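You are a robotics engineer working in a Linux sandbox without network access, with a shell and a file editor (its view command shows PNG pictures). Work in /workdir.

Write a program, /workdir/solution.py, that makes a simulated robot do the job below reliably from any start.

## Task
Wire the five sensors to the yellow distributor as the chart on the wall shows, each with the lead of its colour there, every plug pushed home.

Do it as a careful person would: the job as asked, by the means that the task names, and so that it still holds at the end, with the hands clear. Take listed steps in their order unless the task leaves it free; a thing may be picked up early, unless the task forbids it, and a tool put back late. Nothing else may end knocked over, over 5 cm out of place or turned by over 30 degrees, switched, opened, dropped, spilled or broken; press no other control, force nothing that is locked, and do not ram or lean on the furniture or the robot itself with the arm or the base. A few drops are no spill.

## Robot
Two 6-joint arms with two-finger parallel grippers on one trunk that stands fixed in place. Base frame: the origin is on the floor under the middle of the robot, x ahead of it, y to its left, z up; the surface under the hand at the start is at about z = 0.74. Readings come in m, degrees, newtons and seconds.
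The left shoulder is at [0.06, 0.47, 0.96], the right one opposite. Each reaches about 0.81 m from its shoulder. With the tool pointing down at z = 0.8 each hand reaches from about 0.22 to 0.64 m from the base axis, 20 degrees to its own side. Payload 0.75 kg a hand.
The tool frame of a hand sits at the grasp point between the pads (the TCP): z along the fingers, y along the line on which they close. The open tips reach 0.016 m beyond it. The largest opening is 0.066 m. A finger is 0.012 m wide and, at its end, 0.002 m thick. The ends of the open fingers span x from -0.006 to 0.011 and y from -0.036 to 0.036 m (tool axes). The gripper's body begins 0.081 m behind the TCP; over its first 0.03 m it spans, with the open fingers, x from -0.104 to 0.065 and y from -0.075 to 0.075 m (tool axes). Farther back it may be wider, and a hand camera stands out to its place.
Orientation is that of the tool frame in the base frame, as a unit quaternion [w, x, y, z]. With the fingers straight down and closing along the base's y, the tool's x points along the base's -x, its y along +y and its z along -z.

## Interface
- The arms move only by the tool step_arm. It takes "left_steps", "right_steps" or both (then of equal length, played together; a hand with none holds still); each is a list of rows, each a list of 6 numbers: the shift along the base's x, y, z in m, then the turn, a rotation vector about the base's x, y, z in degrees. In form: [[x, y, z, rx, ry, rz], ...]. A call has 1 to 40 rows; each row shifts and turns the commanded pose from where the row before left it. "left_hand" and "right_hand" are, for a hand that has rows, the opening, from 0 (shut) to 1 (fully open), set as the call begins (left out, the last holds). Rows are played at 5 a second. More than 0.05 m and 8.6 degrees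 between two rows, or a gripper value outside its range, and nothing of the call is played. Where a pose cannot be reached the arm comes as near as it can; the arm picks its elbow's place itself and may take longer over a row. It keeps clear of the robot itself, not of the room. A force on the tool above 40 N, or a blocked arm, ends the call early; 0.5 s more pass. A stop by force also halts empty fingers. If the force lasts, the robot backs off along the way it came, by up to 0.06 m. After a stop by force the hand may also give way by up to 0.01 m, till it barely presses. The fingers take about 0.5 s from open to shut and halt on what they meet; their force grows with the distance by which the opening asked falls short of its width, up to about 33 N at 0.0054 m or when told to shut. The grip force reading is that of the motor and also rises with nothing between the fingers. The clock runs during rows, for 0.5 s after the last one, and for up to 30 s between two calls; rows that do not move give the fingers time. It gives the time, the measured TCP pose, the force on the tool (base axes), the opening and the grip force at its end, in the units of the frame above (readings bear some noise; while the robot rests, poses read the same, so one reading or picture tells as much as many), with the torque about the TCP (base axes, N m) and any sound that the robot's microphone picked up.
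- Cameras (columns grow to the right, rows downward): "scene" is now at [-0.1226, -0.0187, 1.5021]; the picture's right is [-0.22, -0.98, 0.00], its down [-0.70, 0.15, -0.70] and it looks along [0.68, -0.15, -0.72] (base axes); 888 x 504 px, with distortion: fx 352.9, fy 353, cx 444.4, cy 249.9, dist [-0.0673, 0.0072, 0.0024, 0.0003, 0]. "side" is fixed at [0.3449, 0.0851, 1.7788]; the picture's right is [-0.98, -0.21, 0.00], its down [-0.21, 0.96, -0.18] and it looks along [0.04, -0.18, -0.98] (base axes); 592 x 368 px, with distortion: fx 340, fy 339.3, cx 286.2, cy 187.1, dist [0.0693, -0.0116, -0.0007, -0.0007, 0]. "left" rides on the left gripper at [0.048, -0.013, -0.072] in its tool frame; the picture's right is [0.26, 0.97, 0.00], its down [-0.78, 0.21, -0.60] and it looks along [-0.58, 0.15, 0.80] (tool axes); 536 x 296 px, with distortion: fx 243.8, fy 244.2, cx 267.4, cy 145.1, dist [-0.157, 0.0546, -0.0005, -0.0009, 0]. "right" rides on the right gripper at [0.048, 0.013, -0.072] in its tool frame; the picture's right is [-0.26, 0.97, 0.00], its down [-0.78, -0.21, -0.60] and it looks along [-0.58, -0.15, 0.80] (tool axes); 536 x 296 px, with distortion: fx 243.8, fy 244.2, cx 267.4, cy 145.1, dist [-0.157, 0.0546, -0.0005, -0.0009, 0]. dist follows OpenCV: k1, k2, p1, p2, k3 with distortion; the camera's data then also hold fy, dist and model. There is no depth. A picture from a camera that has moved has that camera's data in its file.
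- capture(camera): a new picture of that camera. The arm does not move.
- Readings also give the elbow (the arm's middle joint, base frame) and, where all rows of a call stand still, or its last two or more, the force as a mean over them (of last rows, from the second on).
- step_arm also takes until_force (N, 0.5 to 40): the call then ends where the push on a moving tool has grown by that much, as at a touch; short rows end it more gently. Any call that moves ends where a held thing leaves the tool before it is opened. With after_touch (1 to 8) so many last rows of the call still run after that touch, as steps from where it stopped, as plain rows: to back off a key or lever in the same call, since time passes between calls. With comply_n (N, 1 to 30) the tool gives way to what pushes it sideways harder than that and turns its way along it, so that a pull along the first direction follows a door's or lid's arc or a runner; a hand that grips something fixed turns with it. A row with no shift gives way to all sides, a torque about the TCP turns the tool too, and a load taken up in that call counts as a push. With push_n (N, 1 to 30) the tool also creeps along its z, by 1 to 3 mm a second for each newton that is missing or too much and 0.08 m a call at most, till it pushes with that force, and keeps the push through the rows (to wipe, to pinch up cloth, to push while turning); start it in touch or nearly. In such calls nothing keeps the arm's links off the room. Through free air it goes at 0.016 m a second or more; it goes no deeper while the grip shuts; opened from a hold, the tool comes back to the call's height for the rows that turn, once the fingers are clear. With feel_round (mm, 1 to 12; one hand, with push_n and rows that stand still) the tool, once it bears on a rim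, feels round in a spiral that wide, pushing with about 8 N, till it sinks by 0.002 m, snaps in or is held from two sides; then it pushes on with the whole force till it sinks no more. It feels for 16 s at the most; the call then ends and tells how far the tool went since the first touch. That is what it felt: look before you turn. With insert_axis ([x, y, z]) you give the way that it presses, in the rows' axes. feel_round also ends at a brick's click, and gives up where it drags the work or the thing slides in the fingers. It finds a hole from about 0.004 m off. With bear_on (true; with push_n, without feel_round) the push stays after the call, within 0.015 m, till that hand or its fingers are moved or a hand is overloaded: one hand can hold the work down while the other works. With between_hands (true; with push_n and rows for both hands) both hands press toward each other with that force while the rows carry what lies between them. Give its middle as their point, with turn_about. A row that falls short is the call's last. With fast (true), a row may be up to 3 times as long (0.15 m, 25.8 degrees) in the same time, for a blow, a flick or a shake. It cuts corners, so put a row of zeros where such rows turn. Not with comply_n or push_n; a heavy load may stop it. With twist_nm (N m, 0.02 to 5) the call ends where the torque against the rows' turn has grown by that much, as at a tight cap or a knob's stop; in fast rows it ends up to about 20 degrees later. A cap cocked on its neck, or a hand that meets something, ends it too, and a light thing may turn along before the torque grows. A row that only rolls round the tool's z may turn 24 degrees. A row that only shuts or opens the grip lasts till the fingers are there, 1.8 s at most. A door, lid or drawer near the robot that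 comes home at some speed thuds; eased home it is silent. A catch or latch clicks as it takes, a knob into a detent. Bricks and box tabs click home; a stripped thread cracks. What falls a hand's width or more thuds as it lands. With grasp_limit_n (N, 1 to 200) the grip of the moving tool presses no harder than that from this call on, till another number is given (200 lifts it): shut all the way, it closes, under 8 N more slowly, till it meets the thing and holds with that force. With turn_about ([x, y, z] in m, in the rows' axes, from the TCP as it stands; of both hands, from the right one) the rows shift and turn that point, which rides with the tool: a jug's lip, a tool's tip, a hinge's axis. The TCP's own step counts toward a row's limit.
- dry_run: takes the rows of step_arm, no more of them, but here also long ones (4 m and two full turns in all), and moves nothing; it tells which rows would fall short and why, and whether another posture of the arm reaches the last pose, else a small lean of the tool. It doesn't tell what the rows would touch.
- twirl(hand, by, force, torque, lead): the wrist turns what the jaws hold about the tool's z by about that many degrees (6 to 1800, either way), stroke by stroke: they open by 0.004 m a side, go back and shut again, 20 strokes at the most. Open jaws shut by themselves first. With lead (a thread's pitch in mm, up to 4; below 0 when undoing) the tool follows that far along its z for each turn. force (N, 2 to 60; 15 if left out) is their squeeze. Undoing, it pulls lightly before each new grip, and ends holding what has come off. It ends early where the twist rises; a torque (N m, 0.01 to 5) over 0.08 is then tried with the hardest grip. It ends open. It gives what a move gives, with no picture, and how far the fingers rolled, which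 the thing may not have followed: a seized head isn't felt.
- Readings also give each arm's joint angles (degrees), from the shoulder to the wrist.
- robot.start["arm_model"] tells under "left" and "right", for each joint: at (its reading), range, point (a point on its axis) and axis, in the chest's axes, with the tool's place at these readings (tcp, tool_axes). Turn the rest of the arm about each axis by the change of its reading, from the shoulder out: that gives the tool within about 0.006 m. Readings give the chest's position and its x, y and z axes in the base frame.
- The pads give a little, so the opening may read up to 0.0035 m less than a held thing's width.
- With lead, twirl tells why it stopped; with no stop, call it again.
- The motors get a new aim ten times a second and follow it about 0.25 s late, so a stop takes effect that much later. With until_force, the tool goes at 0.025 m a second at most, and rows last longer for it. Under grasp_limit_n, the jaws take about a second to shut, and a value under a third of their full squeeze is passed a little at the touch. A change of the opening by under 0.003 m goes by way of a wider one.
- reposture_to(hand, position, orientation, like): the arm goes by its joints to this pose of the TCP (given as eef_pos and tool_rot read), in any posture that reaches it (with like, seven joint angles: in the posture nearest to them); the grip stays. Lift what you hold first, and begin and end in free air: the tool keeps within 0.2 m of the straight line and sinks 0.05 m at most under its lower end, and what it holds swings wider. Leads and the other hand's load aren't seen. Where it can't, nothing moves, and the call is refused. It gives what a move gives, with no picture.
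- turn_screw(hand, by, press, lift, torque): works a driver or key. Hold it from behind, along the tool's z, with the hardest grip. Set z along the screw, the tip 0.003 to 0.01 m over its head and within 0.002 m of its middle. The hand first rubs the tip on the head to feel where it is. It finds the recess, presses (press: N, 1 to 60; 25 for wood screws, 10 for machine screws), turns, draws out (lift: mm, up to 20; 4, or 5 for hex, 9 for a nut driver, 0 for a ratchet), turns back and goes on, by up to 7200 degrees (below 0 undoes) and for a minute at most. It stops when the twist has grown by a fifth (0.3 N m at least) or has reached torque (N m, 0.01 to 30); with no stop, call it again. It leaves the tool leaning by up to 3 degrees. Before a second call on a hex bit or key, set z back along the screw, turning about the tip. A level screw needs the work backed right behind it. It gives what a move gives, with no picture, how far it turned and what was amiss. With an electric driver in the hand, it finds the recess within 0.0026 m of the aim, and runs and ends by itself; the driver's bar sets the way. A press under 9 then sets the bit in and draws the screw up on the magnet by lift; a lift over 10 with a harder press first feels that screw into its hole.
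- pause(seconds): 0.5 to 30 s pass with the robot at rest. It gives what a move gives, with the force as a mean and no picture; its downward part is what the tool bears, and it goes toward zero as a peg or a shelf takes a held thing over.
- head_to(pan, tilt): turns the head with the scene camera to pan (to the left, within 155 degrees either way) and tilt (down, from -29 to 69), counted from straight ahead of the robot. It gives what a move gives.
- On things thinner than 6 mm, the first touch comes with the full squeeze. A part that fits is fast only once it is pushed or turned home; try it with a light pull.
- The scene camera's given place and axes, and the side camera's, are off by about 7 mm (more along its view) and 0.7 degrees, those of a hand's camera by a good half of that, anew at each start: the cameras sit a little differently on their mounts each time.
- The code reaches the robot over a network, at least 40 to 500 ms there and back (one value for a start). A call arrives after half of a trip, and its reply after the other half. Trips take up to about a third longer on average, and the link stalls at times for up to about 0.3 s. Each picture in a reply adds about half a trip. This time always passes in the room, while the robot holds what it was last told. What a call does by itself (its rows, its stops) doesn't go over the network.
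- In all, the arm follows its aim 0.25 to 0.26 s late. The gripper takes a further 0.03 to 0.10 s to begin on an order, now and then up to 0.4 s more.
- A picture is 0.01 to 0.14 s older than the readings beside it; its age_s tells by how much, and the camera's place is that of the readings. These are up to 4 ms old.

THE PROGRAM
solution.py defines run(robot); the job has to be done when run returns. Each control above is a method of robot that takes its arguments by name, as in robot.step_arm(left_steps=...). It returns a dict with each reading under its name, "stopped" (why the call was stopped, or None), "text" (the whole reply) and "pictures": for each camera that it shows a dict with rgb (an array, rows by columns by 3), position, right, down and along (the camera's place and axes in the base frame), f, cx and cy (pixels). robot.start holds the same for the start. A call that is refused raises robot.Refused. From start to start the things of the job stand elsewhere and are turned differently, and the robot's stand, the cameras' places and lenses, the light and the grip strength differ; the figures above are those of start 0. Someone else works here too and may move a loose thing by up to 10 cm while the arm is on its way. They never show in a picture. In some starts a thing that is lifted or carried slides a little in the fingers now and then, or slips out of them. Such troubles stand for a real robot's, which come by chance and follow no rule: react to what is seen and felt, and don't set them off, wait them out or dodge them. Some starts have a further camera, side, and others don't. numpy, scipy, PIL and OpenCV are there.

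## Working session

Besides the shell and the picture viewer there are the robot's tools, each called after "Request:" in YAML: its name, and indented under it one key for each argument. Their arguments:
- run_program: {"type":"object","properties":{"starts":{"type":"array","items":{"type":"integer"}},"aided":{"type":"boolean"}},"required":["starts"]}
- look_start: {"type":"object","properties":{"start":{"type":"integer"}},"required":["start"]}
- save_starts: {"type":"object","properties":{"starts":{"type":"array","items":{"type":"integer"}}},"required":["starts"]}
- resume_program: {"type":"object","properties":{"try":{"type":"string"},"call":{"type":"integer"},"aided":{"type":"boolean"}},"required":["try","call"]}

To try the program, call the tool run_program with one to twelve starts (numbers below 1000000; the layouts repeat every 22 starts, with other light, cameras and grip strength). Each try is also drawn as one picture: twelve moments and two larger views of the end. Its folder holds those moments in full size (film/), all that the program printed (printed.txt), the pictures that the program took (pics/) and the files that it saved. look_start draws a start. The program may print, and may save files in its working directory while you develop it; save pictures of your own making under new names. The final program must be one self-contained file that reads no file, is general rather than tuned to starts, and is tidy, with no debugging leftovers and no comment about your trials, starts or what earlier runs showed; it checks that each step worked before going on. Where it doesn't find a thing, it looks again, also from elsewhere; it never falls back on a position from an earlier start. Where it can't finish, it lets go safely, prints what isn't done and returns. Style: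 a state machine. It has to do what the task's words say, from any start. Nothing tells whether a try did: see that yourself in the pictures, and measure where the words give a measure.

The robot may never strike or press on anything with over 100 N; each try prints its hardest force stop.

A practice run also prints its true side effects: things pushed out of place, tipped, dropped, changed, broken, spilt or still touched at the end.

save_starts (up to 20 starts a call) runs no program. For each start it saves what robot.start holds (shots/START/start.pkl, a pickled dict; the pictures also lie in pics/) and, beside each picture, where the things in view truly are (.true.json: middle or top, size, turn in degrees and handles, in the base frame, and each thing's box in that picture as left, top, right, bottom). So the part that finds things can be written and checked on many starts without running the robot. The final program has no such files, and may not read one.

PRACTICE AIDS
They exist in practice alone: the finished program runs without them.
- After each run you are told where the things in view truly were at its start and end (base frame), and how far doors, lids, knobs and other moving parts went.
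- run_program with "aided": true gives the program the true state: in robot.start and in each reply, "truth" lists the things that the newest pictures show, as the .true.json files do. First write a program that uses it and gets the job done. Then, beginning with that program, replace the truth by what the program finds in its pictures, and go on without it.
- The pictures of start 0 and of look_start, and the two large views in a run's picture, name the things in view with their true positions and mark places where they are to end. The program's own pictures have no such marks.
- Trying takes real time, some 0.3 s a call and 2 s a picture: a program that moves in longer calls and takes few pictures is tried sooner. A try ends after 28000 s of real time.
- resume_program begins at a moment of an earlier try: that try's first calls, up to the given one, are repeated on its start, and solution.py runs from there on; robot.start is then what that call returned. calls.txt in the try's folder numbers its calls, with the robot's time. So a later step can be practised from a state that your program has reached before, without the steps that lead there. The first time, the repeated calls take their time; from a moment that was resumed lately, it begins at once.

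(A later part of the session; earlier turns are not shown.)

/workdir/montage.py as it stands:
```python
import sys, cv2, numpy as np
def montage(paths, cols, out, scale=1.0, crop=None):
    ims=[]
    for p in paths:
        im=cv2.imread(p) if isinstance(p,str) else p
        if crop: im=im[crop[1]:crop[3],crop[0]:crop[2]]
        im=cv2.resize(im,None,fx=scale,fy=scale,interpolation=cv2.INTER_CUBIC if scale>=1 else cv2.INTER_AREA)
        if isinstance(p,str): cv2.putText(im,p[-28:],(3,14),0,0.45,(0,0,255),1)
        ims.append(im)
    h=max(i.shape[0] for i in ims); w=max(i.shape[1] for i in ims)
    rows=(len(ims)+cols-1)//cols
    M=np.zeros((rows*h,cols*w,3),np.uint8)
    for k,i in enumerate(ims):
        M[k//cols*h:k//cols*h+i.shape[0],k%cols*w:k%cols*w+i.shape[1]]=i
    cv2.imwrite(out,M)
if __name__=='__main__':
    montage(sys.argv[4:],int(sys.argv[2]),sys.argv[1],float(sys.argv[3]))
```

View /workdir/tmp/a.png

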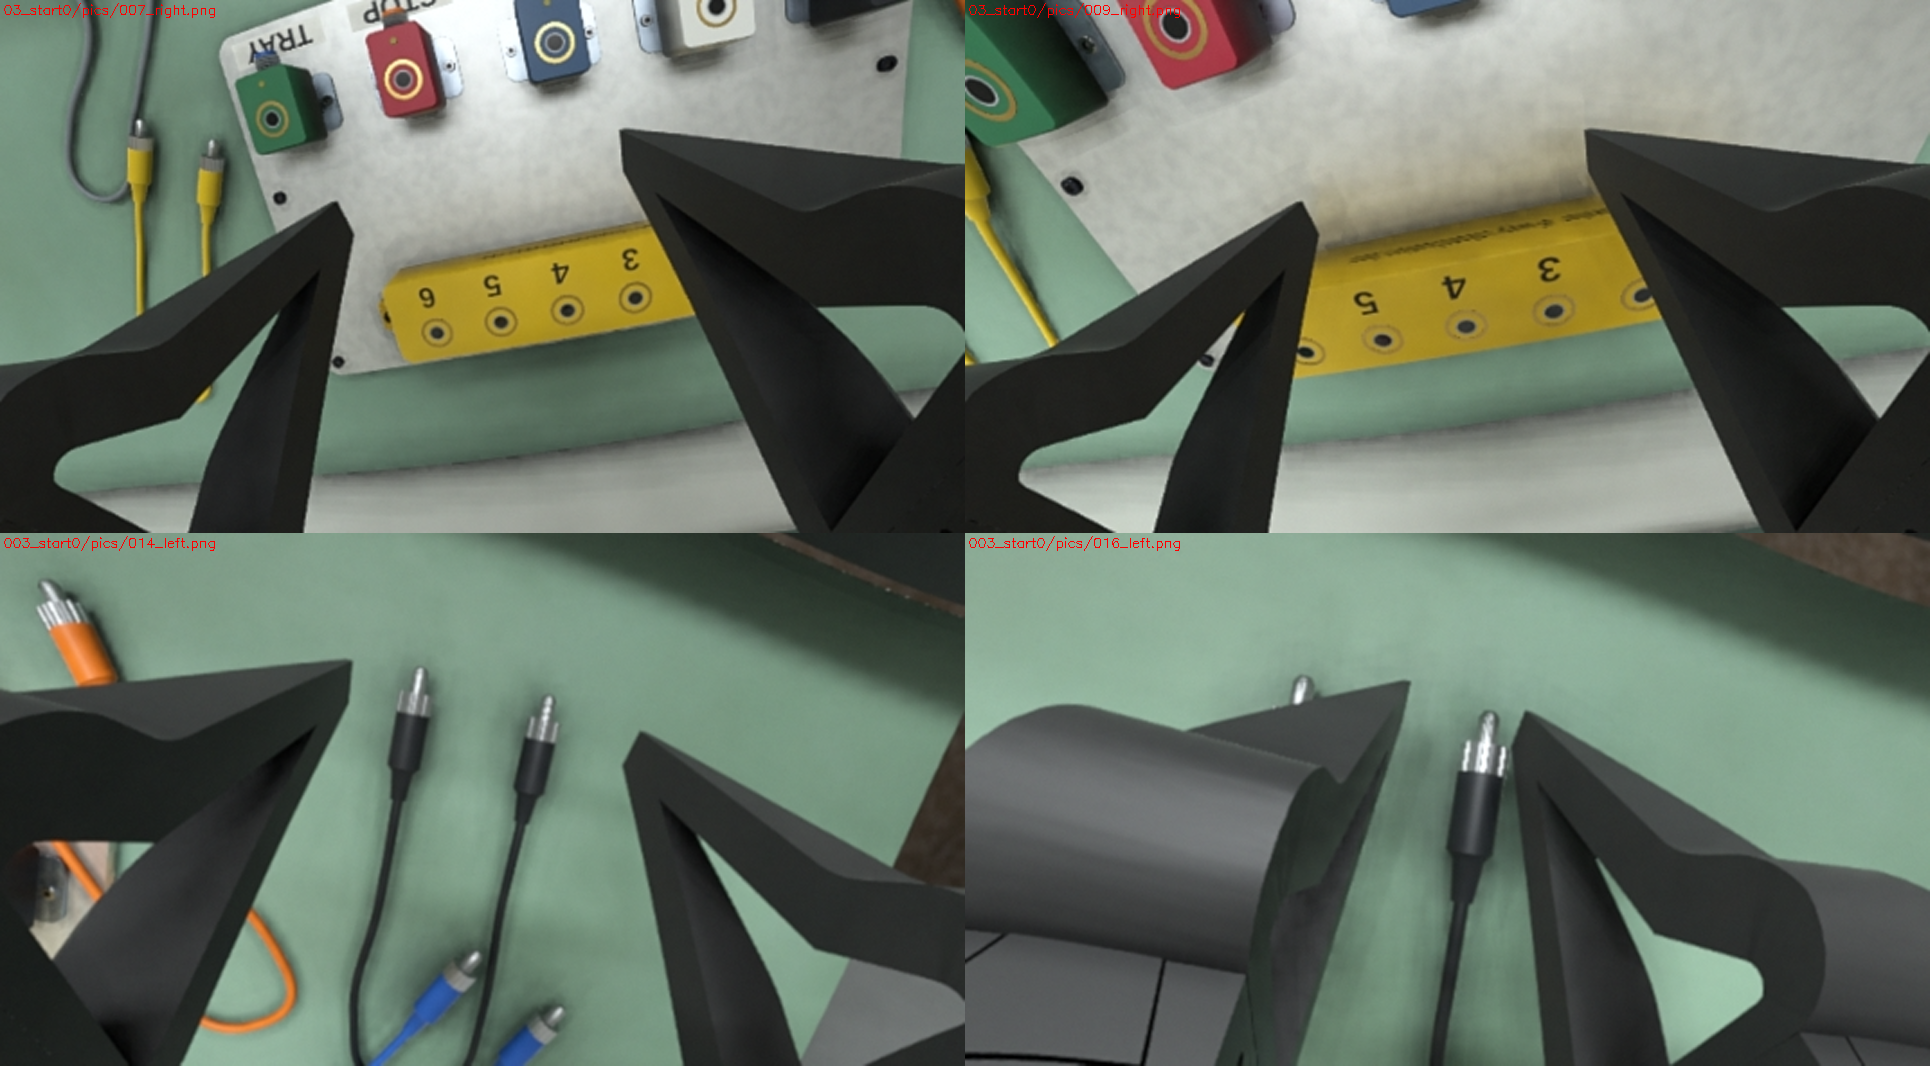

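View /workdir/tmp/b.png

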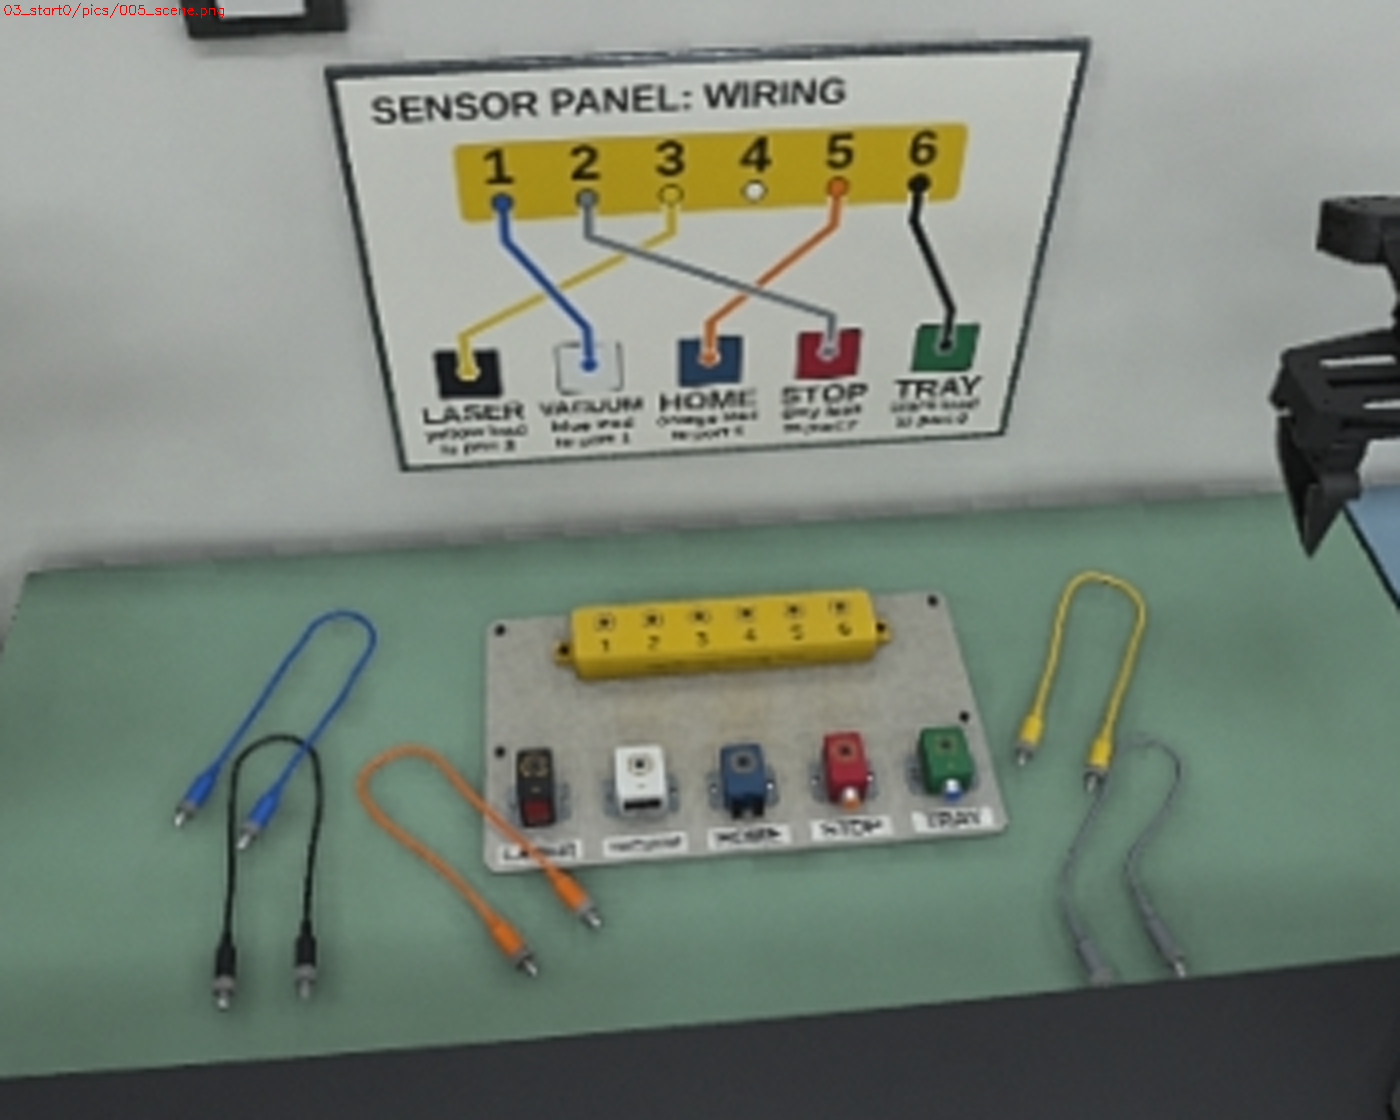

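```bash
cd /workdir; mkdir -p dev; cat > dev/lib.py <<'E'
import numpy as np, time, os, sys, pickle
from scipy.spatial.transform import Rotation as Rot
def quat(q): return Rot.from_quat([q[1],q[2],q[3],q[0]])
R0=Rot.from_matrix(np.diag([-1.,1,-1]))
def ori(az,tilt):
    "tilt>0: fingers lean toward az (forward), camera low; tilt<0 fingers lean back"
    return Rot.from_euler('z',az,degrees=True)*Rot.from_euler('y',-tilt,degrees=True)*R0
class Bot:
    def __init__(s,robot):
        s.r=robot; s.s=robot.start; s.log=[('start',{},robot.start)]; s.f=open('log.txt','w')
    def p(s,*a): print(*a,file=s.f,flush=True)
    def call(s,name,**kw):
        r=getattr(s.r,name)(**kw)
        s.log.append((name,kw,r))
        if 'left_eef_pos' in r: s.s=r
        return r
    def pos(s,h): return np.array(s.s[h+'_eef_pos'])
    def rot(s,h): return quat(s.s[h+'_tool_rot'])
    def rows(s,h,rows,**kw):
        return s.call('step_arm',**{h+'_steps':[[float(v) for v in r] for r in rows]},**kw)
    def go(s,h,p,R,v=0.03,w=7,**kw):
        d=np.array(p)-s.pos(h); rv=np.degrees((R*s.rot(h).inv()).as_rotvec())
        n=int(max(np.linalg.norm(d)/v,np.linalg.norm(rv)/w))+1
        r=s.rows(h,[list(d/n)+list(rv/n)]*n,**kw)
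        s.p('GO',h,np.round(p,3),n,'err',np.round((s.pos(h)-p)*1e3,1),np.round(np.degrees((s.rot(h)*R.inv()).as_rotvec()),1),r['stopped'],r[h+'_contact_force'],s.extra(r))
        return r
    def extra(s,r):
        skip=('clock','left_','right_','chest','head pan','left joints','right joints')
        return ' | '.join(l for l in r['text'].split('\n') if not l.startswith(skip))
    def cap(s,c):
        r=s.call('capture',camera=c); return r['pictures'][c]
    def save(s): pickle.dump(s.log,open('log.pkl','wb'))
E
cat > solution.py <<'E'
import sys; sys.path.insert(0,'/workdir/dev')
from lib import *
def run(robot):
    b=Bot(robot)
    try: main(b)
    finally: b.save()
def main(b):
    b.go('left',[0.33,0.36,1.0],R0)
    b.go('right',[0.33,-0.40,1.0],R0)
    b.call('head_to',pan=-5,tilt=52); b.cap('scene'); b.cap('side')
    h='right'
    b.go(h,[0.36,-0.12,0.86],ori(20,48))
    p0=b.pos(h)
    for k in range(4):
        r=b.rows(h,[[0]*6]); b.p('zero',np.round((b.pos(h)-p0)*1e3,1),r[h+'_contact_force'])
    for ax in range(3):
        for sg in (1,-1):
            for k in range(8):
                d=np.zeros(6); d[ax]=sg*0.001
                r=b.rows(h,[d]); b.p('step',ax,sg,np.round((b.pos(h)-p0)*1e3,1),r[h+'_contact_force'])
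    for p,R in [([0.33,-0.10,0.95],ori(0,-25)),([0.38,-0.12,0.92],ori(0,-30)),([0.38,-0.04,0.90],ori(20,-30)),([0.36,-0.02,0.86],ori(20,-20)),([0.36,-0.14,0.86],ori(0,-20)),
                ([0.44,-0.12,0.85],ori(0,-15)),([0.44,-0.04,0.85],ori(10,-15)),([0.33,-0.10,0.86],ori(0,10)),([0.30,-0.08,0.82],ori(0,30)),([0.32,-0.16,0.82],ori(45,30)),([0.32,-0.13,0.80],ori(20,45)),([0.40,-0.22,0.86],ori(90,10)),([0.40,-0.17,0.93],ori(60,-20))]:
        b.go(h,p,R); b.cap(h)
    b.go(h,[0.33,-0.40,1.0],R0)
    h='left'
    for p,R in [([0.33,0.0,0.95],ori(0,-25)),([0.38,0.0,0.90],ori(-20,-30)),([0.36,-0.02,0.86],ori(-20,-20)),([0.44,-0.04,0.85],ori(-10,-15)),([0.30,-0.04,0.82],ori(0,30)),([0.32,0.03,0.82],ori(-45,30)),([0.32,0.0,0.80],ori(-20,45)),([0.40,0.1,0.86],ori(-90,10))]:
        b.go(h,p,R); b.cap(h)
    b.go(h,[0.30,0.3,0.9],ori(0,-30))
    for o in (1,0.6,0.3,0.18,0):
        r=b.rows(h,[[0]*6]*3,left_hand=o); b.p(o,r['left_width'],r['left_gripper_force']); b.cap(h)
E
```

```text
(no output)
```

Request:
run_program:
  starts: [0]
  aided: true

```text
start 0: the program ran to its end; ended at 98 s after 112 calls; force stops 0; side effects: none; picture: runs/004_start0/film.png
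truly, at the start (base frame, m): yellow lead middle [0.46, -0.347, 0.743]; yellow plug middle [0.387, -0.281, 0.746], turned -119.0 degrees; yellow plug middle [0.364, -0.321, 0.746], turned -119.0 degrees; blue lead middle [0.468, 0.192, 0.744]; blue plug middle [0.389, 0.253, 0.746], turned -115.0 degrees; blue plug middle [0.37, 0.211, 0.746], turned -114.0 degrees; orange lead middle [0.361, 0.098, 0.744]; orange plug middle [0.272, 0.056, 0.746], turned -55.0 degrees; orange plug middle [0.299, 0.018, 0.746], turned -54.0 degrees; grey lead middle [0.321, -0.325, 0.743]; grey plug middle [0.229, -0.279, 0.746], turned -79.0 degrees; grey plug middle [0.239, -0.324, 0.746], turned -79.0 degrees; black lead middle [0.368, 0.203, 0.743]; black plug middle [0.27, 0.22, 0.746], turned -86.0 degrees; black plug middle [0.273, 0.174, 0.746], turned -86.0 degrees
truly, at the end (base frame, m): yellow lead middle [0.46, -0.347, 0.743]; yellow plug middle [0.387, -0.281, 0.746], turned -119.0 degrees; yellow plug middle [0.364, -0.321, 0.746], turned -119.0 degrees; blue lead middle [0.468, 0.192, 0.744]; blue plug middle [0.389, 0.253, 0.746], turned -115.0 degrees; blue plug middle [0.37, 0.211, 0.746], turned -114.0 degrees; orange lead middle [0.361, 0.098, 0.744]; orange plug middle [0.272, 0.056, 0.746], turned -55.0 degrees; orange plug middle [0.299, 0.018, 0.746], turned -54.0 degrees; grey lead middle [0.321, -0.325, 0.743]; grey plug middle [0.229, -0.279, 0.746], turned -79.0 degrees; grey plug middle [0.239, -0.324, 0.746], turned -79.0 degrees; black lead middle [0.368, 0.203, 0.743]; black plug middle [0.27, 0.22, 0.746], turned -86.0 degrees; black plug middle [0.273, 0.174, 0.746], turned -86.0 degrees
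```

```bash
cd /workdir; cat runs/004_start0/log.txt; python3 montage.py tmp/a.png 4 0.9 $(ls runs/004_start0/pics/*_right.png runs/004_start0/pics/*_left.png | grep -v 000_ | sort | head -24)
```

```text
GO left [0.33 0.36 1.  ] 9 err [ 1.5 -1.7  7.4] [-0.7  0.1  0.1] None [6.4, -3.9, 1.8] 
GO right [ 0.33 -0.4   1.  ] 9 err [-0.1 -0.1  2.9] [ 0.7  0.1 -0.3] None [6.4, 2.6, 1.9] 
GO right [ 0.36 -0.12  0.86] 11 err [-2.7 -4.7 -2.4] [-0.6  0.1  0.2] None [-2.3, -5.5, 3.2] 
zero [ 0.8  0.5 -0.5] [-0.7, -5.5, 2.9]
zero [ 0.9  0.7 -0.5] [-3.2, -5.8, 3.4]
zero [ 0.9  0.8 -0.4] [-1.7, -5.2, 2.6]
zero [ 1.   1.  -0.3] [-1.4, -5.0, 2.3]
step 0 1 [0.8 1.3 0.3] [-2.5, -5.4, 2.9]
step 0 1 [0.9 1.8 0.4] [-4.0, -6.0, 2.3]
step 0 1 [1.5 1.8 0.1] [-4.0, -5.0, 1.8]
step 0 1 [ 2.5  1.8 -1. ] [-2.5, -5.1, 2.3]
step 0 1 [ 3.   2.  -0.8] [-3.7, -4.7, 2.9]
step 0 1 [ 4.1  2.  -1.2] [-4.2, -4.6, 2.9]
step 0 1 [ 5.   1.3 -1.1] [-4.2, -4.2, 1.1]
step 0 1 [ 6.2  1.6 -0.6] [-3.9, -5.6, 2.0]
step 0 -1 [ 6.6  1.7 -0.4] [-2.5, -4.5, 2.5]
step 0 -1 [ 6.7  1.9 -0.2] [-1.5, -1.6, 1.2]
step 0 -1 [ 7.   1.7 -0.1] [-0.5, -1.4, 1.3]
step 0 -1 [7.2 1.6 0. ] [1.0, -0.8, 0.7]
step 0 -1 [6.1 2.4 0.3] [-0.6, -1.4, 1.7]
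step 0 -1 [5.2 3.1 0.5] [1.0, -0.4, 0.4]
step 0 -1 [4.7 3.3 0.6] [2.4, 2.6, 0.7]
step 0 -1 [4.3 3.7 0.4] [2.7, 1.3, -0.1]
step 1 1 [4.1 3.5 0.2] [-0.4, -0.9, 0.4]
step 1 1 [4.1 3.5 0.2] [0.9, -1.1, 0.4]
step 1 1 [ 3.1  2.9 -0.2] [-0.4, -4.9, 0.8]
step 1 1 [ 2.3  3.6 -0.2] [-1.4, -5.8, 1.4]
step 1 1 [ 2.6  4.5 -0.3] [-2.8, -6.1, 1.4]
step 1 1 [2.8 5.5 0. ] [-2.2, -6.7, 1.5]
step 1 1 [ 3.1  6.4 -0.2] [-2.8, -6.6, 1.8]
step 1 1 [ 3.   7.1 -1.1] [-2.8, -6.3, 1.6]
step 1 -1 [ 3.1  7.3 -1.1] [-1.5, -3.8, 0.5]
step 1 -1 [ 3.2  7.6 -0.8] [-0.5, -0.3, 1.1]
step 1 -1 [ 3.4  7.8 -0.3] [2.1, 2.4, 1.1]
step 1 -1 [ 3.4  7.8 -0.3] [0.4, 2.6, 0.3]
step 1 -1 [ 3.   7.4 -0.9] [2.2, 4.9, -1.3]
step 1 -1 [ 2.5  6.5 -1.7] [2.6, 6.7, -2.8]
step 1 -1 [ 2.   6.2 -2.3] [1.9, 6.8, -2.6]
step 1 -1 [ 1.7  5.1 -3. ] [2.1, 5.3, -3.0]
step 2 1 [ 1.   4.5 -3.8] [2.2, 6.7, -4.5]
step 2 1 [ 0.9  4.3 -3. ] [2.0, 4.9, -4.0]
step 2 1 [ 1.   4.1 -2.3] [2.5, 5.1, -5.5]
step 2 1 [ 1.   4.1 -1.8] [2.0, 5.0, -4.5]
step 2 1 [ 0.8  3.7 -0.4] [2.1, 4.1, -4.8]
step 2 1 [0.8 3.5 0.9] [1.8, 6.0, -5.6]
step 2 1 [0.6 3.  0.6] [2.8, 3.7, -4.6]
step 2 1 [0.6 3.  2. ] [1.9, 3.4, -5.3]
step 2 -1 [0.6 2.9 2.3] [1.2, 4.6, -3.8]
step 2 -1 [1.2 3.6 2.8] [1.2, 3.1, -1.3]
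step 2 -1 [1.2 3.6 2.9] [-0.1, 2.7, -0.2]
step 2 -1 [1.4 3.9 3.1] [-0.1, 1.6, 0.9]
step 2 -1 [1.4 4.4 3.7] [-0.1, -0.8, 1.7]
step 2 -1 [1.4 4.4 3.7] [-1.8, -0.1, 1.9]
step 2 -1 [1.6 4.6 3.4] [-0.8, -0.5, 2.9]
step 2 -1 [1.8 5.1 3.1] [0.0, -0.3, 3.0]
GO right [ 0.33 -0.1   0.95] 11 err [-0.8 -3.3 -4.5] [-0.8 -0.   0.1] None [-7.7, -8.6, -2.7] 
GO right [ 0.38 -0.12  0.92] 2 err [ 0.1 -1.3  0.5] [-0.4  0.3 -1.1] None [-9.6, -8.3, -0.6] 
GO right [ 0.38 -0.04  0.9 ] 4 err [  2.3 -32.2   7.6] [-0.1  0.4 -8.7] None [-6.0, -5.9, 0.5] right hand out of reach, approached as far as the arm can: row 3 (row 3: joint 5 at its end (1 is at the shoulder); short by 0.016 m and 4.0 degrees)
GO right [ 0.36 -0.02  0.86] 3 err [-1.2 -0.7 -6.8] [-0.1  0.3  0.2] None [7.7, 9.6, -1.0] 
GO right [ 0.36 -0.14  0.86] 4 err [0.2 0.2 0.6] [-0.5 -0.4  0.6] None [8.0, 7.5, -2.0] 
GO right [ 0.44 -0.12  0.85] 3 err [-5.8 -0.7  4.8] [ 0.4  0.4 -0.2] None [-10.5, -7.9, 0.4] 
GO right [ 0.44 -0.04  0.85] 3 err [  2.4 -20.2  -0.4] [ 0.6 -0.2 -2.4] None [-5.1, -5.3, 0.4] right hand out of reach, approached as far as the arm can: row 3 (row 3: joint 2 at its end (1 is at the shoulder); short by 0.022 m and 3.0 degrees)
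GO right [ 0.33 -0.1   0.86] 4 err [-1.5 -0.6 -1.8] [-0.7  0.5  0.2] None [6.3, 6.7, -2.0] 
GO right [ 0.3  -0.08  0.82] 3 err [1.4 0.9 9.8] [ 0.9 -1.   0.3] None [0.1, 2.1, 3.1] 
GO right [ 0.32 -0.16  0.82] 7 err [ 0.2 -0.3 -6.5] [-0.5  0.7  0.3] None [3.7, 4.6, -4.2] 
GO right [ 0.32 -0.13  0.8 ] 5 err [  2.9 -30.1  14.7] [-7.8 13.1 23.9] None [3.7, 3.9, -2.0] right hand out of reach, approached as far as the arm can: row 1 (row 1: the arm can't take that pose from this posture; short by 0.005 m and 5.0 degrees)
GO right [ 0.4  -0.22  0.86] 8 err [-7.4  0.   1.4] [ 0.7  1.1 -0.1] None [-6.8, -3.7, 0.5] 
GO right [ 0.4  -0.17  0.93] 7 err [ 5.3 -2.7 -0.1] [-0.5  0.3  0.7] None [-7.9, -8.8, -1.0] 
GO right [ 0.33 -0.4   1.  ] 10 err [-0.1  6.7  3.4] [-0.9 -0.3  0.5] None [5.7, 2.2, 2.6] 
GO left [0.33 0.   0.95] 13 err [  2.4  12.  -10.8] [ 1.9 -0.5  1. ] None [-0.6, 0.7, -0.8] left hand out of reach, approached as far as the arm can: row 13 (row 13: the arm is stretched; short by 0.011 m and 1.0 degrees)
GO left [0.38 0.   0.9 ] 4 err [-45.9   9.2  37.5] [-0.2 -6.  20. ] None [4.8, -5.6, -0.9] left hand out of reach, approached as far as the arm can: row 1 (row 1: the arm is stretched; short by 0.013 m and 5.0 degrees)
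GO left [ 0.36 -0.02  0.86] 3 err [-25.1  30.8  81.2] [ 1.1  3.5 18.7] None [-3.5, 3.9, 1.5] left hand out of reach, approached as far as the arm can: row 1 (row 1: the arm is stretched; short by 0.026 m and 6.0 degrees)
GO left [ 0.44 -0.04  0.85] 5 err [-105.    49.9   89.4] [1.2 8.6 8.7] None [-2.7, 3.0, 0.2] left hand out of reach, approached as far as the arm can: row 1 (row 1: the arm is stretched; short by 0.027 m and 2.0 degrees)
GO left [ 0.3  -0.04  0.82] 8 err [-1.6 -0.4  1.7] [ 0.2 -0.  -0.7] None [0.0, -1.6, 1.8] 
GO left [0.32 0.03 0.82] 7 err [-3.7  1.8 -9.6] [0.9 0.6 0.3] None [2.8, -8.8, -5.1] 
GO left [0.32 0.   0.8 ] 5 err [2.  3.7 6.8] [ 0.1 -0.5 -0.3] None [-1.3, 7.0, 3.4] 
GO left [0.4  0.1  0.86] 12 err [-2.3 -3.8  0.1] [-0.4  1.5  0.6] None [-6.6, 6.3, 0.6] 
GO left [0.3 0.3 0.9] 14 err [ 4.3 -2.8  2.1] [ 1.2 -0.2 -1.3] None [6.4, -3.8, -1.9] 
1 0.066 0.1
0.6 0.0399 0.1
0.3 0.0202 0.0
0.18 0.0119 0.1
0 0.0 25.9
```

View /workdir/tmp/a.png

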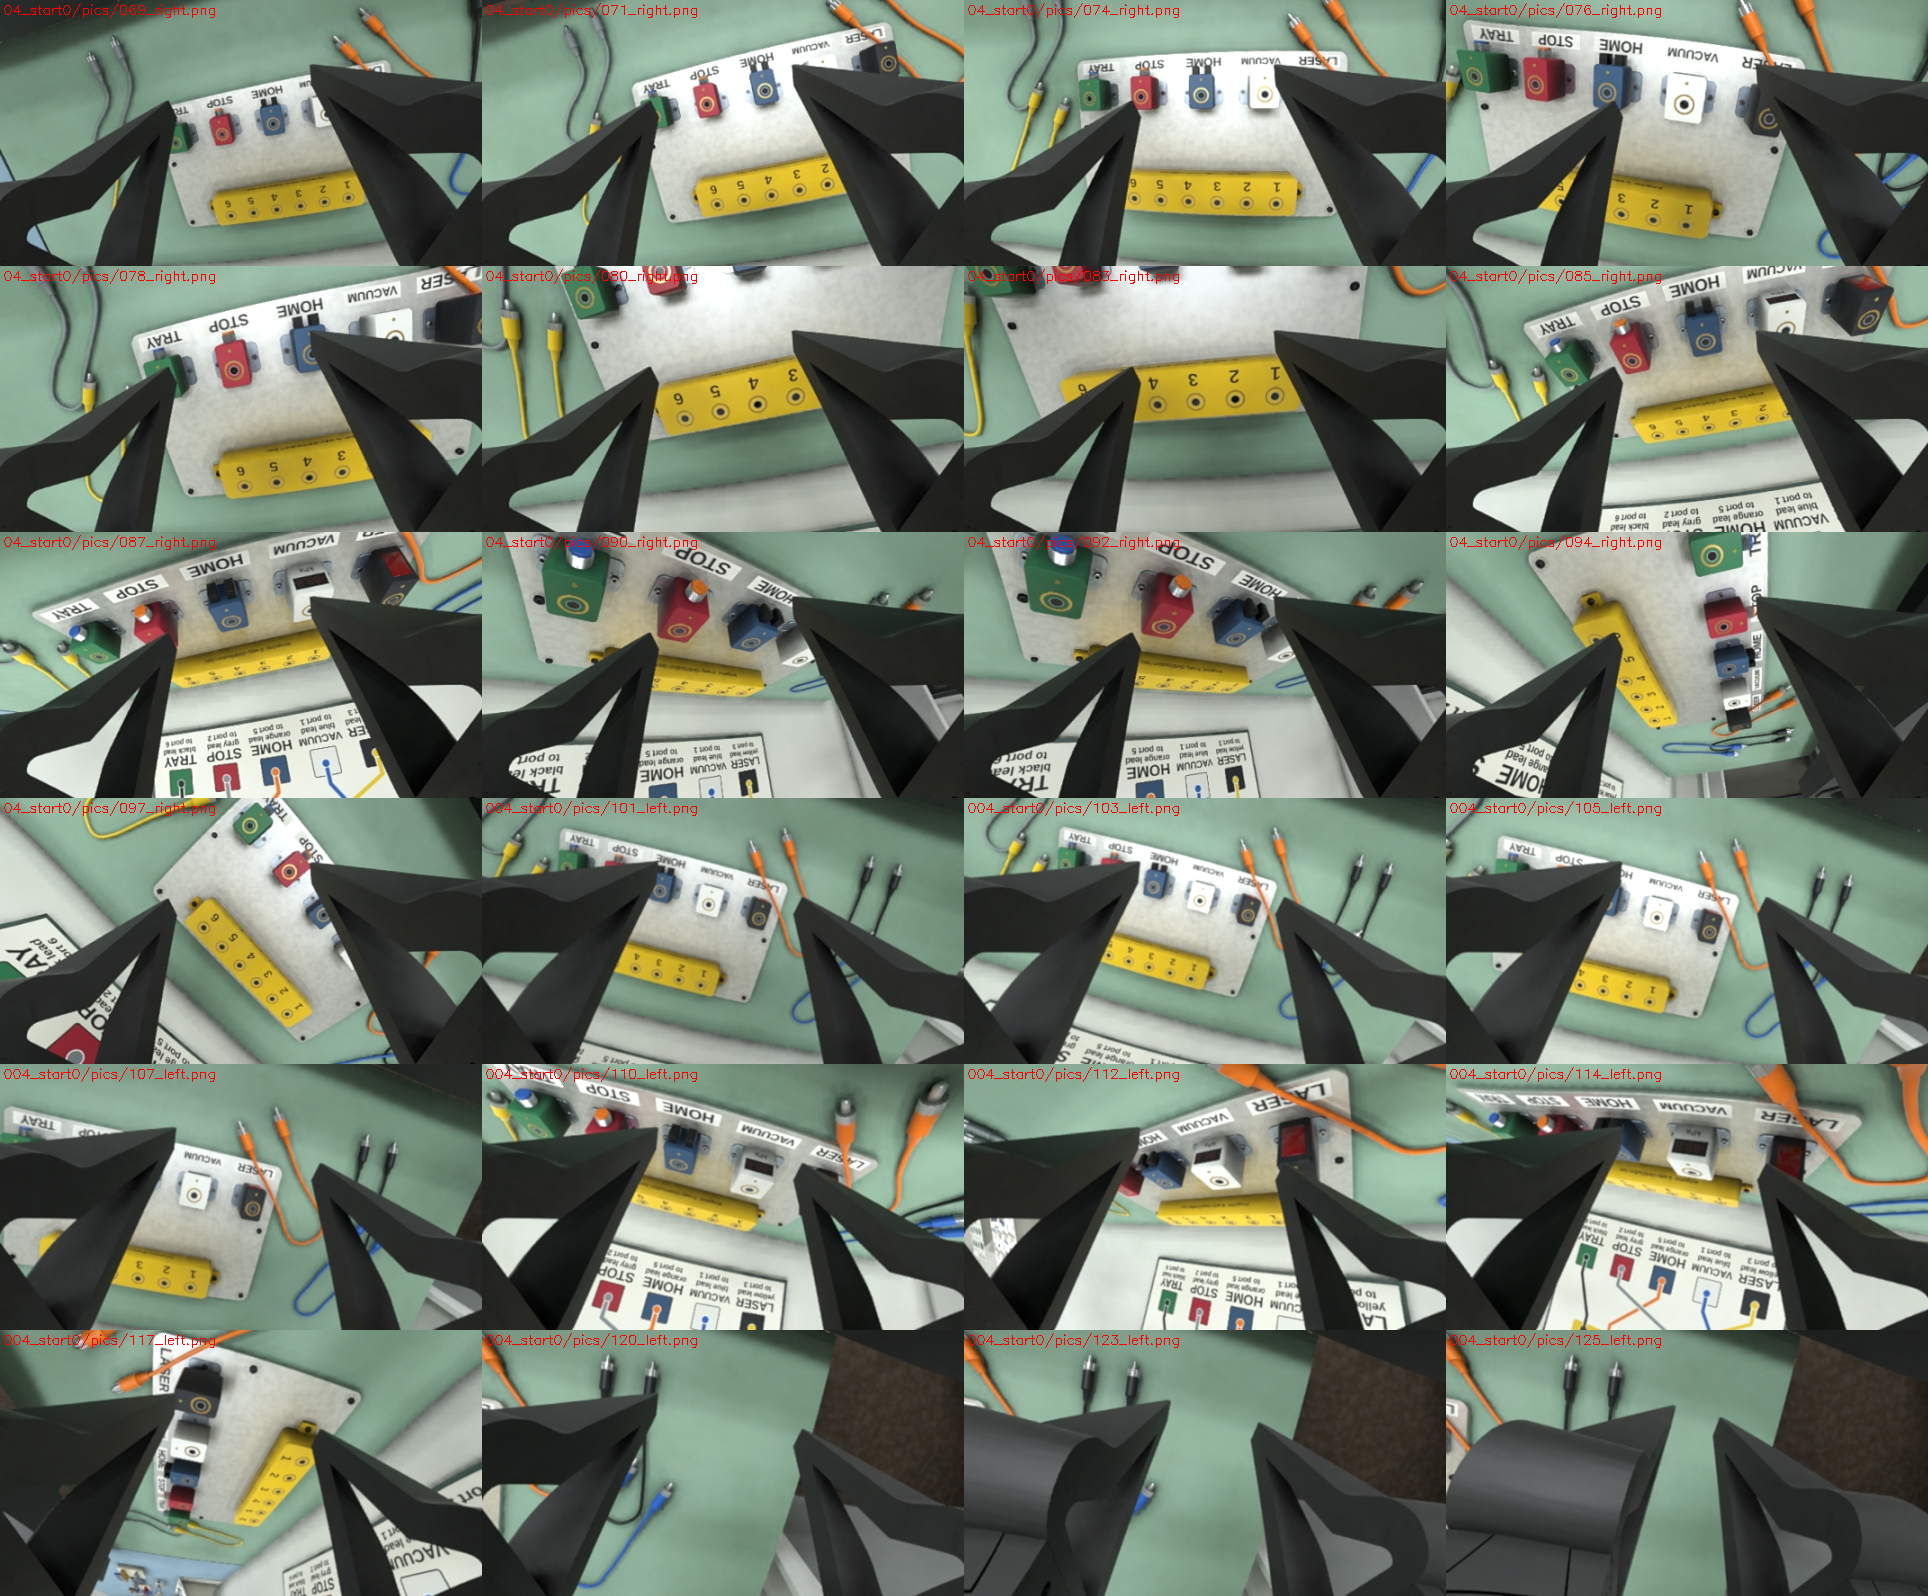

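```bash
cd /workdir; cat >> dev/lib.py <<'E'
class Bot2(Bot):
    "tracks the commanded pose"
    def __init__(s,robot):
        super().__init__(robot); s.cmd={h:(s.pos(h),s.rot(h)) for h in('left','right')}
    def go(s,h,p,R,v=0.03,w=7,**kw):
        p=np.array(p,float); p0,Q=s.cmd[h]
        d=p-p0; rv=np.degrees((R*Q.inv()).as_rotvec())
        n=int(max(np.linalg.norm(d)/v,np.linalg.norm(rv)/w))+1
        r=s.rows(h,[list(d/n)+list(rv/n)]*n,**kw)
        s.cmd[h]=(p,R) if not r['stopped'] and 'out of reach' not in r['text'] else (s.pos(h),s.rot(h))
        s.p('GO',h,np.round(p,3),n,'err',np.round((s.pos(h)-p)*1e3,1),np.round(np.degrees((s.rot(h)*R.inv()).as_rotvec()),1),r['stopped'],r[h+'_contact_force'],r[h+'_width'],r[h+'_joint angles'],s.extra(r))
        return r
    def grip(s,h,o,n=3,**kw):
        r=s.rows(h,[[0]*6]*n,**{h+'_hand':o},**kw); s.p('GRIP',h,o,r[h+'_width'],r[h+'_gripper_force'],s.extra(r)); return r
    def truth(s,name):
        r=[x for x in s.log if 'truth' in x[2]][-1][2]
        for t in r['truth']:
            if name in t['name']: s.p('   ',t)
E
cat > solution.py <<'E'
import sys; sys.path.insert(0,'/workdir/dev')
from lib import *
def run(robot):
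    b=Bot2(robot)
    try: main(b)
    finally: b.save()
def main(b):
    b.go('right',[0.33,-0.40,1.0],R0)
    h='left'
    b.go(h,[0.275,0.22,0.82],ori(4,-38),left_hand=0.5); b.cap(h)
    b.go(h,[0.275,0.222,0.77],ori(4,-38)); b.cap(h)
    b.go(h,[0.275,0.222,0.73],ori(4,-38),until_force=6); b.cap(h)
    b.grip(h,0); b.cap(h)
    b.go(h,[0.275,0.222,0.80],ori(4,-38)); b.cap(h); b.cap('scene'); b.truth('black')
    b.go(h,[0.28,0.2,0.90],ori(0,50)); b.cap(h); b.cap('scene'); b.truth('black')
    b.go(h,[0.30,0.1,1.15],ori(0,50)); b.cap(h); b.cap('scene'); b.truth('black')
    for k in range(6):
        b.call('pause',seconds=0.5); b.cap('scene'); b.truth('black plug')
    b.go('right',[0.28,-0.08,0.90],ori(70,50)); b.cap('right'); b.truth('black')
    b.go('right',[0.28,-0.12,1.05],ori(70,50)); b.cap('right'); b.cap('side'); b.truth('black')
E
```

```text
(no output)
```

Request:
run_program:
  starts: [0]
  aided: true

```text
start 0: the program ran to its end; ended at 28 s after 35 calls; force stops 0; side effects: wp black lead a is still touched; picture: runs/005_start0/film.png
truly, at the start (base frame, m): yellow lead middle [0.46, -0.347, 0.743]; yellow plug middle [0.387, -0.281, 0.746], turned -119.0 degrees; yellow plug middle [0.364, -0.321, 0.746], turned -119.0 degrees; blue lead middle [0.468, 0.192, 0.744]; blue plug middle [0.389, 0.253, 0.746], turned -115.0 degrees; blue plug middle [0.37, 0.211, 0.746], turned -114.0 degrees; orange lead middle [0.361, 0.098, 0.744]; orange plug middle [0.272, 0.056, 0.746], turned -55.0 degrees; orange plug middle [0.299, 0.018, 0.746], turned -54.0 degrees; grey lead middle [0.321, -0.325, 0.743]; grey plug middle [0.229, -0.279, 0.746], turned -79.0 degrees; grey plug middle [0.239, -0.324, 0.746],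 turned -79.0 degrees; black lead middle [0.368, 0.203, 0.743]; black plug middle [0.27, 0.22, 0.746], turned -86.0 degrees; black plug middle [0.273, 0.174, 0.746], turned -86.0 degrees
truly, at the end (base frame, m): yellow lead middle [0.46, -0.347, 0.743]; yellow plug middle [0.387, -0.281, 0.746], turned -119.0 degrees; yellow plug middle [0.364, -0.321, 0.746], turned -119.0 degrees; blue lead middle [0.368, 0.148, 0.748]; blue plug middle [0.387, 0.24, 0.746], turned -16.0 degrees; blue plug middle [0.325, 0.234, 0.746], turned 32.0 degrees; orange lead middle [0.361, 0.098, 0.744]; orange plug middle [0.272, 0.056, 0.746], turned -55.0 degrees; orange plug middle [0.299, 0.018, 0.746], turned -54.0 degrees; grey lead middle [0.321, -0.325, 0.743]; grey plug middle [0.229, -0.279, 0.746], turned -79.0 degrees; grey plug middle [0.239, -0.324, 0.746], turned -79.0 degrees; black lead middle [0.341, 0.087, 1.07]; black plug middle [0.296, 0.084, 1.148], turned -91.0 degrees; black plug middle [0.337, 0.07, 0.904], turned 52.0 degrees
```

```bash
cd /workdir; cat runs/005_start0/log.txt | cut -c1-260; ls runs/005_start0/pics/*.png | grep -v 000_ | xargs -n1 basename | tr '\n' ' '; python3 montage.py tmp/a.png 3 1.1 $(ls runs/005_start0/pics/*_right.png runs/005_start0/pics/*_left.png | grep -v 000_ | sort | head -24);  python3 -c "
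from montage import *
import glob
montage(sorted(glob.glob('runs/005_start0/pics/*_scene.png'))[1:7],3,'tmp/b.png',1.8,(200,80,550,430))"
```

```text
GO right [ 0.33 -0.4   1.  ] 9 err [0.  3.  6.2] [ 0.5  0.3 -0.2] None [6.3, 2.1, 1.6] 0.066 [14.7, -13.8, 0.0, 115.2, 0.6, 78.7, 14.8] 
GO left [0.275 0.22  0.82 ] 8 err [ 0.8 -2.6  8. ] [-0.4 -1.   0.5] None [0.9, -2.0, 2.5] 0.0329 [35.8, 28.8, 0.0, 104.8, 23.8, 77.3, 28.3] 
GO left [0.275 0.222 0.77 ] 2 err [-1.1 -2.8  9.2] [-0.3 -0.7  0.4] None [-0.1, -1.0, 2.2] 0.0329 [35.7, 35.4, 0.0, 105.4, 24.6, 71.1, 25.2] 
GO left [0.275 0.222 0.73 ] 2 err [-1.5 -0.9 33.7] [-0.4 -0.4  0.6] stopped in row 2 (left hand): the force on the tool changed by as much as was asked; the commanded pose now lies on the row's line, as far along as the tool got [0.5, -1.0, 0.5] 0.0329 [35.4, 
GRIP left 0 0.0105 32.7 
GO left [0.275 0.222 0.8  ] 2 err [-2.5  1.6 -4.6] [0.3 0.3 0. ] None [5.3, -3.9, -3.9] 0.0105 [35.4, 33.4, 0.0, 105.4, 23.9, 74.2, 26.0] 
    {'name': 'black lead', 'centre': [0.366, 0.203, 0.752], 'corners': [[0.29, 0.22, 0.778], [0.294, 0.176, 0.746], [0.421, 0.187, 0.742], [0.418, 0.226, 0.746]], 'top_z': 0.778}
    {'name': 'black plug', 'centre': [0.269, 0.218, 0.778], 'size': [0.012, 0.012, 0.048], 'yaw': -84.0, 'tilt': 92, 'foot_top_z': [0.771, 0.785]}
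    {'name': 'black plug', 'centre': [0.273, 0.174, 0.746], 'size': [0.012, 0.012, 0.048], 'yaw': -86.0, 'tilt': 90, 'foot_top_z': [0.74, 0.752]}
GO left [0.28 0.2  0.9 ] 13 err [3.9 0.3 2.6] [-0.  -0.1  0.1] None [0.6, -1.0, 3.1] 0.0105 [75.3, 3.9, 0.0, 134.5, -69.2, 52.5, 125.9] 
    {'name': 'black lead', 'centre': [0.333, 0.188, 0.842], 'corners': [[0.274, 0.191, 0.915], [0.28, 0.159, 0.75], [0.371, 0.195, 0.815], [0.372, 0.202, 0.84]], 'top_z': 0.934}
    {'name': 'black plug', 'centre': [0.27, 0.19, 0.894], 'size': [0.012, 0.012, 0.048], 'yaw': -90.0, 'tilt': 11, 'foot_top_z': [0.869, 0.918]}
    {'name': 'black plug', 'centre': [0.259, 0.156, 0.748], 'size': [0.012, 0.012, 0.048], 'yaw': 9.0, 'tilt': 83, 'foot_top_z': [0.739, 0.756]}
GO left [0.3  0.1  1.15] 9 err [ 2.5  0.3 -4.3] [ 0.9 -0.1 -0.1] None [-1.1, 7.3, -4.3] 0.0105 [76.5, 4.5, 0.0, 81.8, -48.9, 82.7, 77.6] 
    {'name': 'black lead', 'centre': [0.356, 0.096, 1.075], 'corners': [[0.299, 0.086, 1.169], [0.299, 0.086, 1.169], [0.377, 0.088, 0.931], [0.373, 0.112, 1.075]], 'top_z': 1.188}
    {'name': 'black plug', 'centre': [0.296, 0.085, 1.147], 'size': [0.012, 0.012, 0.048], 'yaw': -91.0, 'tilt': 8, 'foot_top_z': [1.123, 1.172]}
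    {'name': 'black plug', 'centre': [0.379, 0.089, 0.91], 'size': [0.012, 0.012, 0.048], 'yaw': 60.0, 'tilt': 5, 'foot_top_z': [0.885, 0.934]}
    {'name': 'black plug', 'centre': [0.296, 0.085, 1.147], 'size': [0.012, 0.012, 0.048], 'yaw': -91.0, 'tilt': 8, 'foot_top_z': [1.123, 1.172]}
    {'name': 'black plug', 'centre': [0.321, 0.063, 0.907], 'size': [0.012, 0.012, 0.048], 'yaw': 48.0, 'tilt': 9, 'foot_top_z': [0.882, 0.931]}
    {'name': 'black plug', 'centre': [0.296, 0.084, 1.147], 'size': [0.012, 0.012, 0.048], 'yaw': -91.0, 'tilt': 8, 'foot_top_z': [1.123, 1.172]}
    {'name': 'black plug', 'centre': [0.333, 0.068, 0.905], 'size': [0.012, 0.012, 0.048], 'yaw': 51.0, 'tilt': 5, 'foot_top_z': [0.881, 0.929]}
    {'name': 'black plug', 'centre': [0.296, 0.084, 1.148], 'size': [0.012, 0.012, 0.048], 'yaw': -91.0, 'tilt': 8, 'foot_top_z': [1.123, 1.172]}
    {'name': 'black plug', 'centre': [0.337, 0.07, 0.904], 'size': [0.012, 0.012, 0.048], 'yaw': 52.0, 'tilt': 4, 'foot_top_z': [0.88, 0.929]}
    {'name': 'black plug', 'centre': [0.296, 0.084, 1.148], 'size': [0.012, 0.012, 0.048], 'yaw': -91.0, 'tilt': 8, 'foot_top_z': [1.123, 1.172]}
    {'name': 'black plug', 'centre': [0.337, 0.07, 0.904], 'size': [0.012, 0.012, 0.048], 'yaw': 52.0, 'tilt': 4, 'foot_top_z': [0.88, 0.929]}
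    {'name': 'black plug', 'centre': [0.296, 0.084, 1.148], 'size': [0.012, 0.012, 0.048], 'yaw': -91.0, 'tilt': 8, 'foot_top_z': [1.123, 1.172]}
    {'name': 'black plug', 'centre': [0.337, 0.07, 0.904], 'size': [0.012, 0.012, 0.048], 'yaw': 52.0, 'tilt': 4, 'foot_top_z': [0.88, 0.929]}
    {'name': 'black plug', 'centre': [0.296, 0.084, 1.148], 'size': [0.012, 0.012, 0.048], 'yaw': -91.0, 'tilt': 8, 'foot_top_z': [1.123, 1.172]}
    {'name': 'black plug', 'centre': [0.337, 0.07, 0.904], 'size': [0.012, 0.012, 0.048], 'yaw': 52.0, 'tilt': 4, 'foot_top_z': [0.88, 0.929]}
GO right [ 0.28 -0.08  0.9 ] 13 err [ 0.8 -2.  -0.7] [-0.8  1.1  0.5] None [-2.6, -5.1, 3.4] 0.066 [55.0, 7.0, 0.0, 130.1, 111.4, 13.0, -121.6] 
    {'name': 'black lead', 'centre': [0.341, 0.087, 1.07], 'corners': [[0.299, 0.085, 1.169], [0.299, 0.085, 1.169], [0.358, 0.099, 1.054], [0.359, 0.103, 1.075]], 'top_z': 1.188}
    {'name': 'black plug', 'centre': [0.296, 0.084, 1.148], 'size': [0.012, 0.012, 0.048], 'yaw': -91.0, 'tilt': 8, 'foot_top_z': [1.123, 1.173]}
    {'name': 'black plug', 'centre': [0.337, 0.07, 0.904], 'size': [0.012, 0.012, 0.048], 'yaw': 52.0, 'tilt': 4, 'foot_top_z': [0.88, 0.929]}
GO right [ 0.28 -0.12  1.05] 6 err [-1.1  1.1 -7.3] [-0.9  2.   0.9] None [0.2, 0.2, -4.9] 0.066 [50.4, -14.0, 0.0, 121.5, 33.3, 30.5, -42.5] 
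    {'name': 'black lead', 'centre': [0.341, 0.087, 1.07], 'corners': [[0.299, 0.085, 1.169], [0.299, 0.085, 1.169], [0.358, 0.099, 1.054], [0.359, 0.103, 1.075]], 'top_z': 1.188}
    {'name': 'black plug', 'centre': [0.296, 0.084, 1.148], 'size': [0.012, 0.012, 0.048], 'yaw': -91.0, 'tilt': 8, 'foot_top_z': [1.124, 1.173]}
    {'name': 'black plug', 'centre': [0.337, 0.07, 0.904], 'size': [0.012, 0.012, 0.048], 'yaw': 52.0, 'tilt': 4, 'foot_top_z': [0.88, 0.929]}
003_left.png 006_left.png 008_left.png 010_left.png 012_left.png 013_scene.png 015_left.png 016_scene.png 018_left.png 019_scene.png 021_scene.png 023_scene.png 025_scene.png 027_scene.png 029_scene.png 031_scene.png 033_right.png 036_right.png 037_side.png 
```

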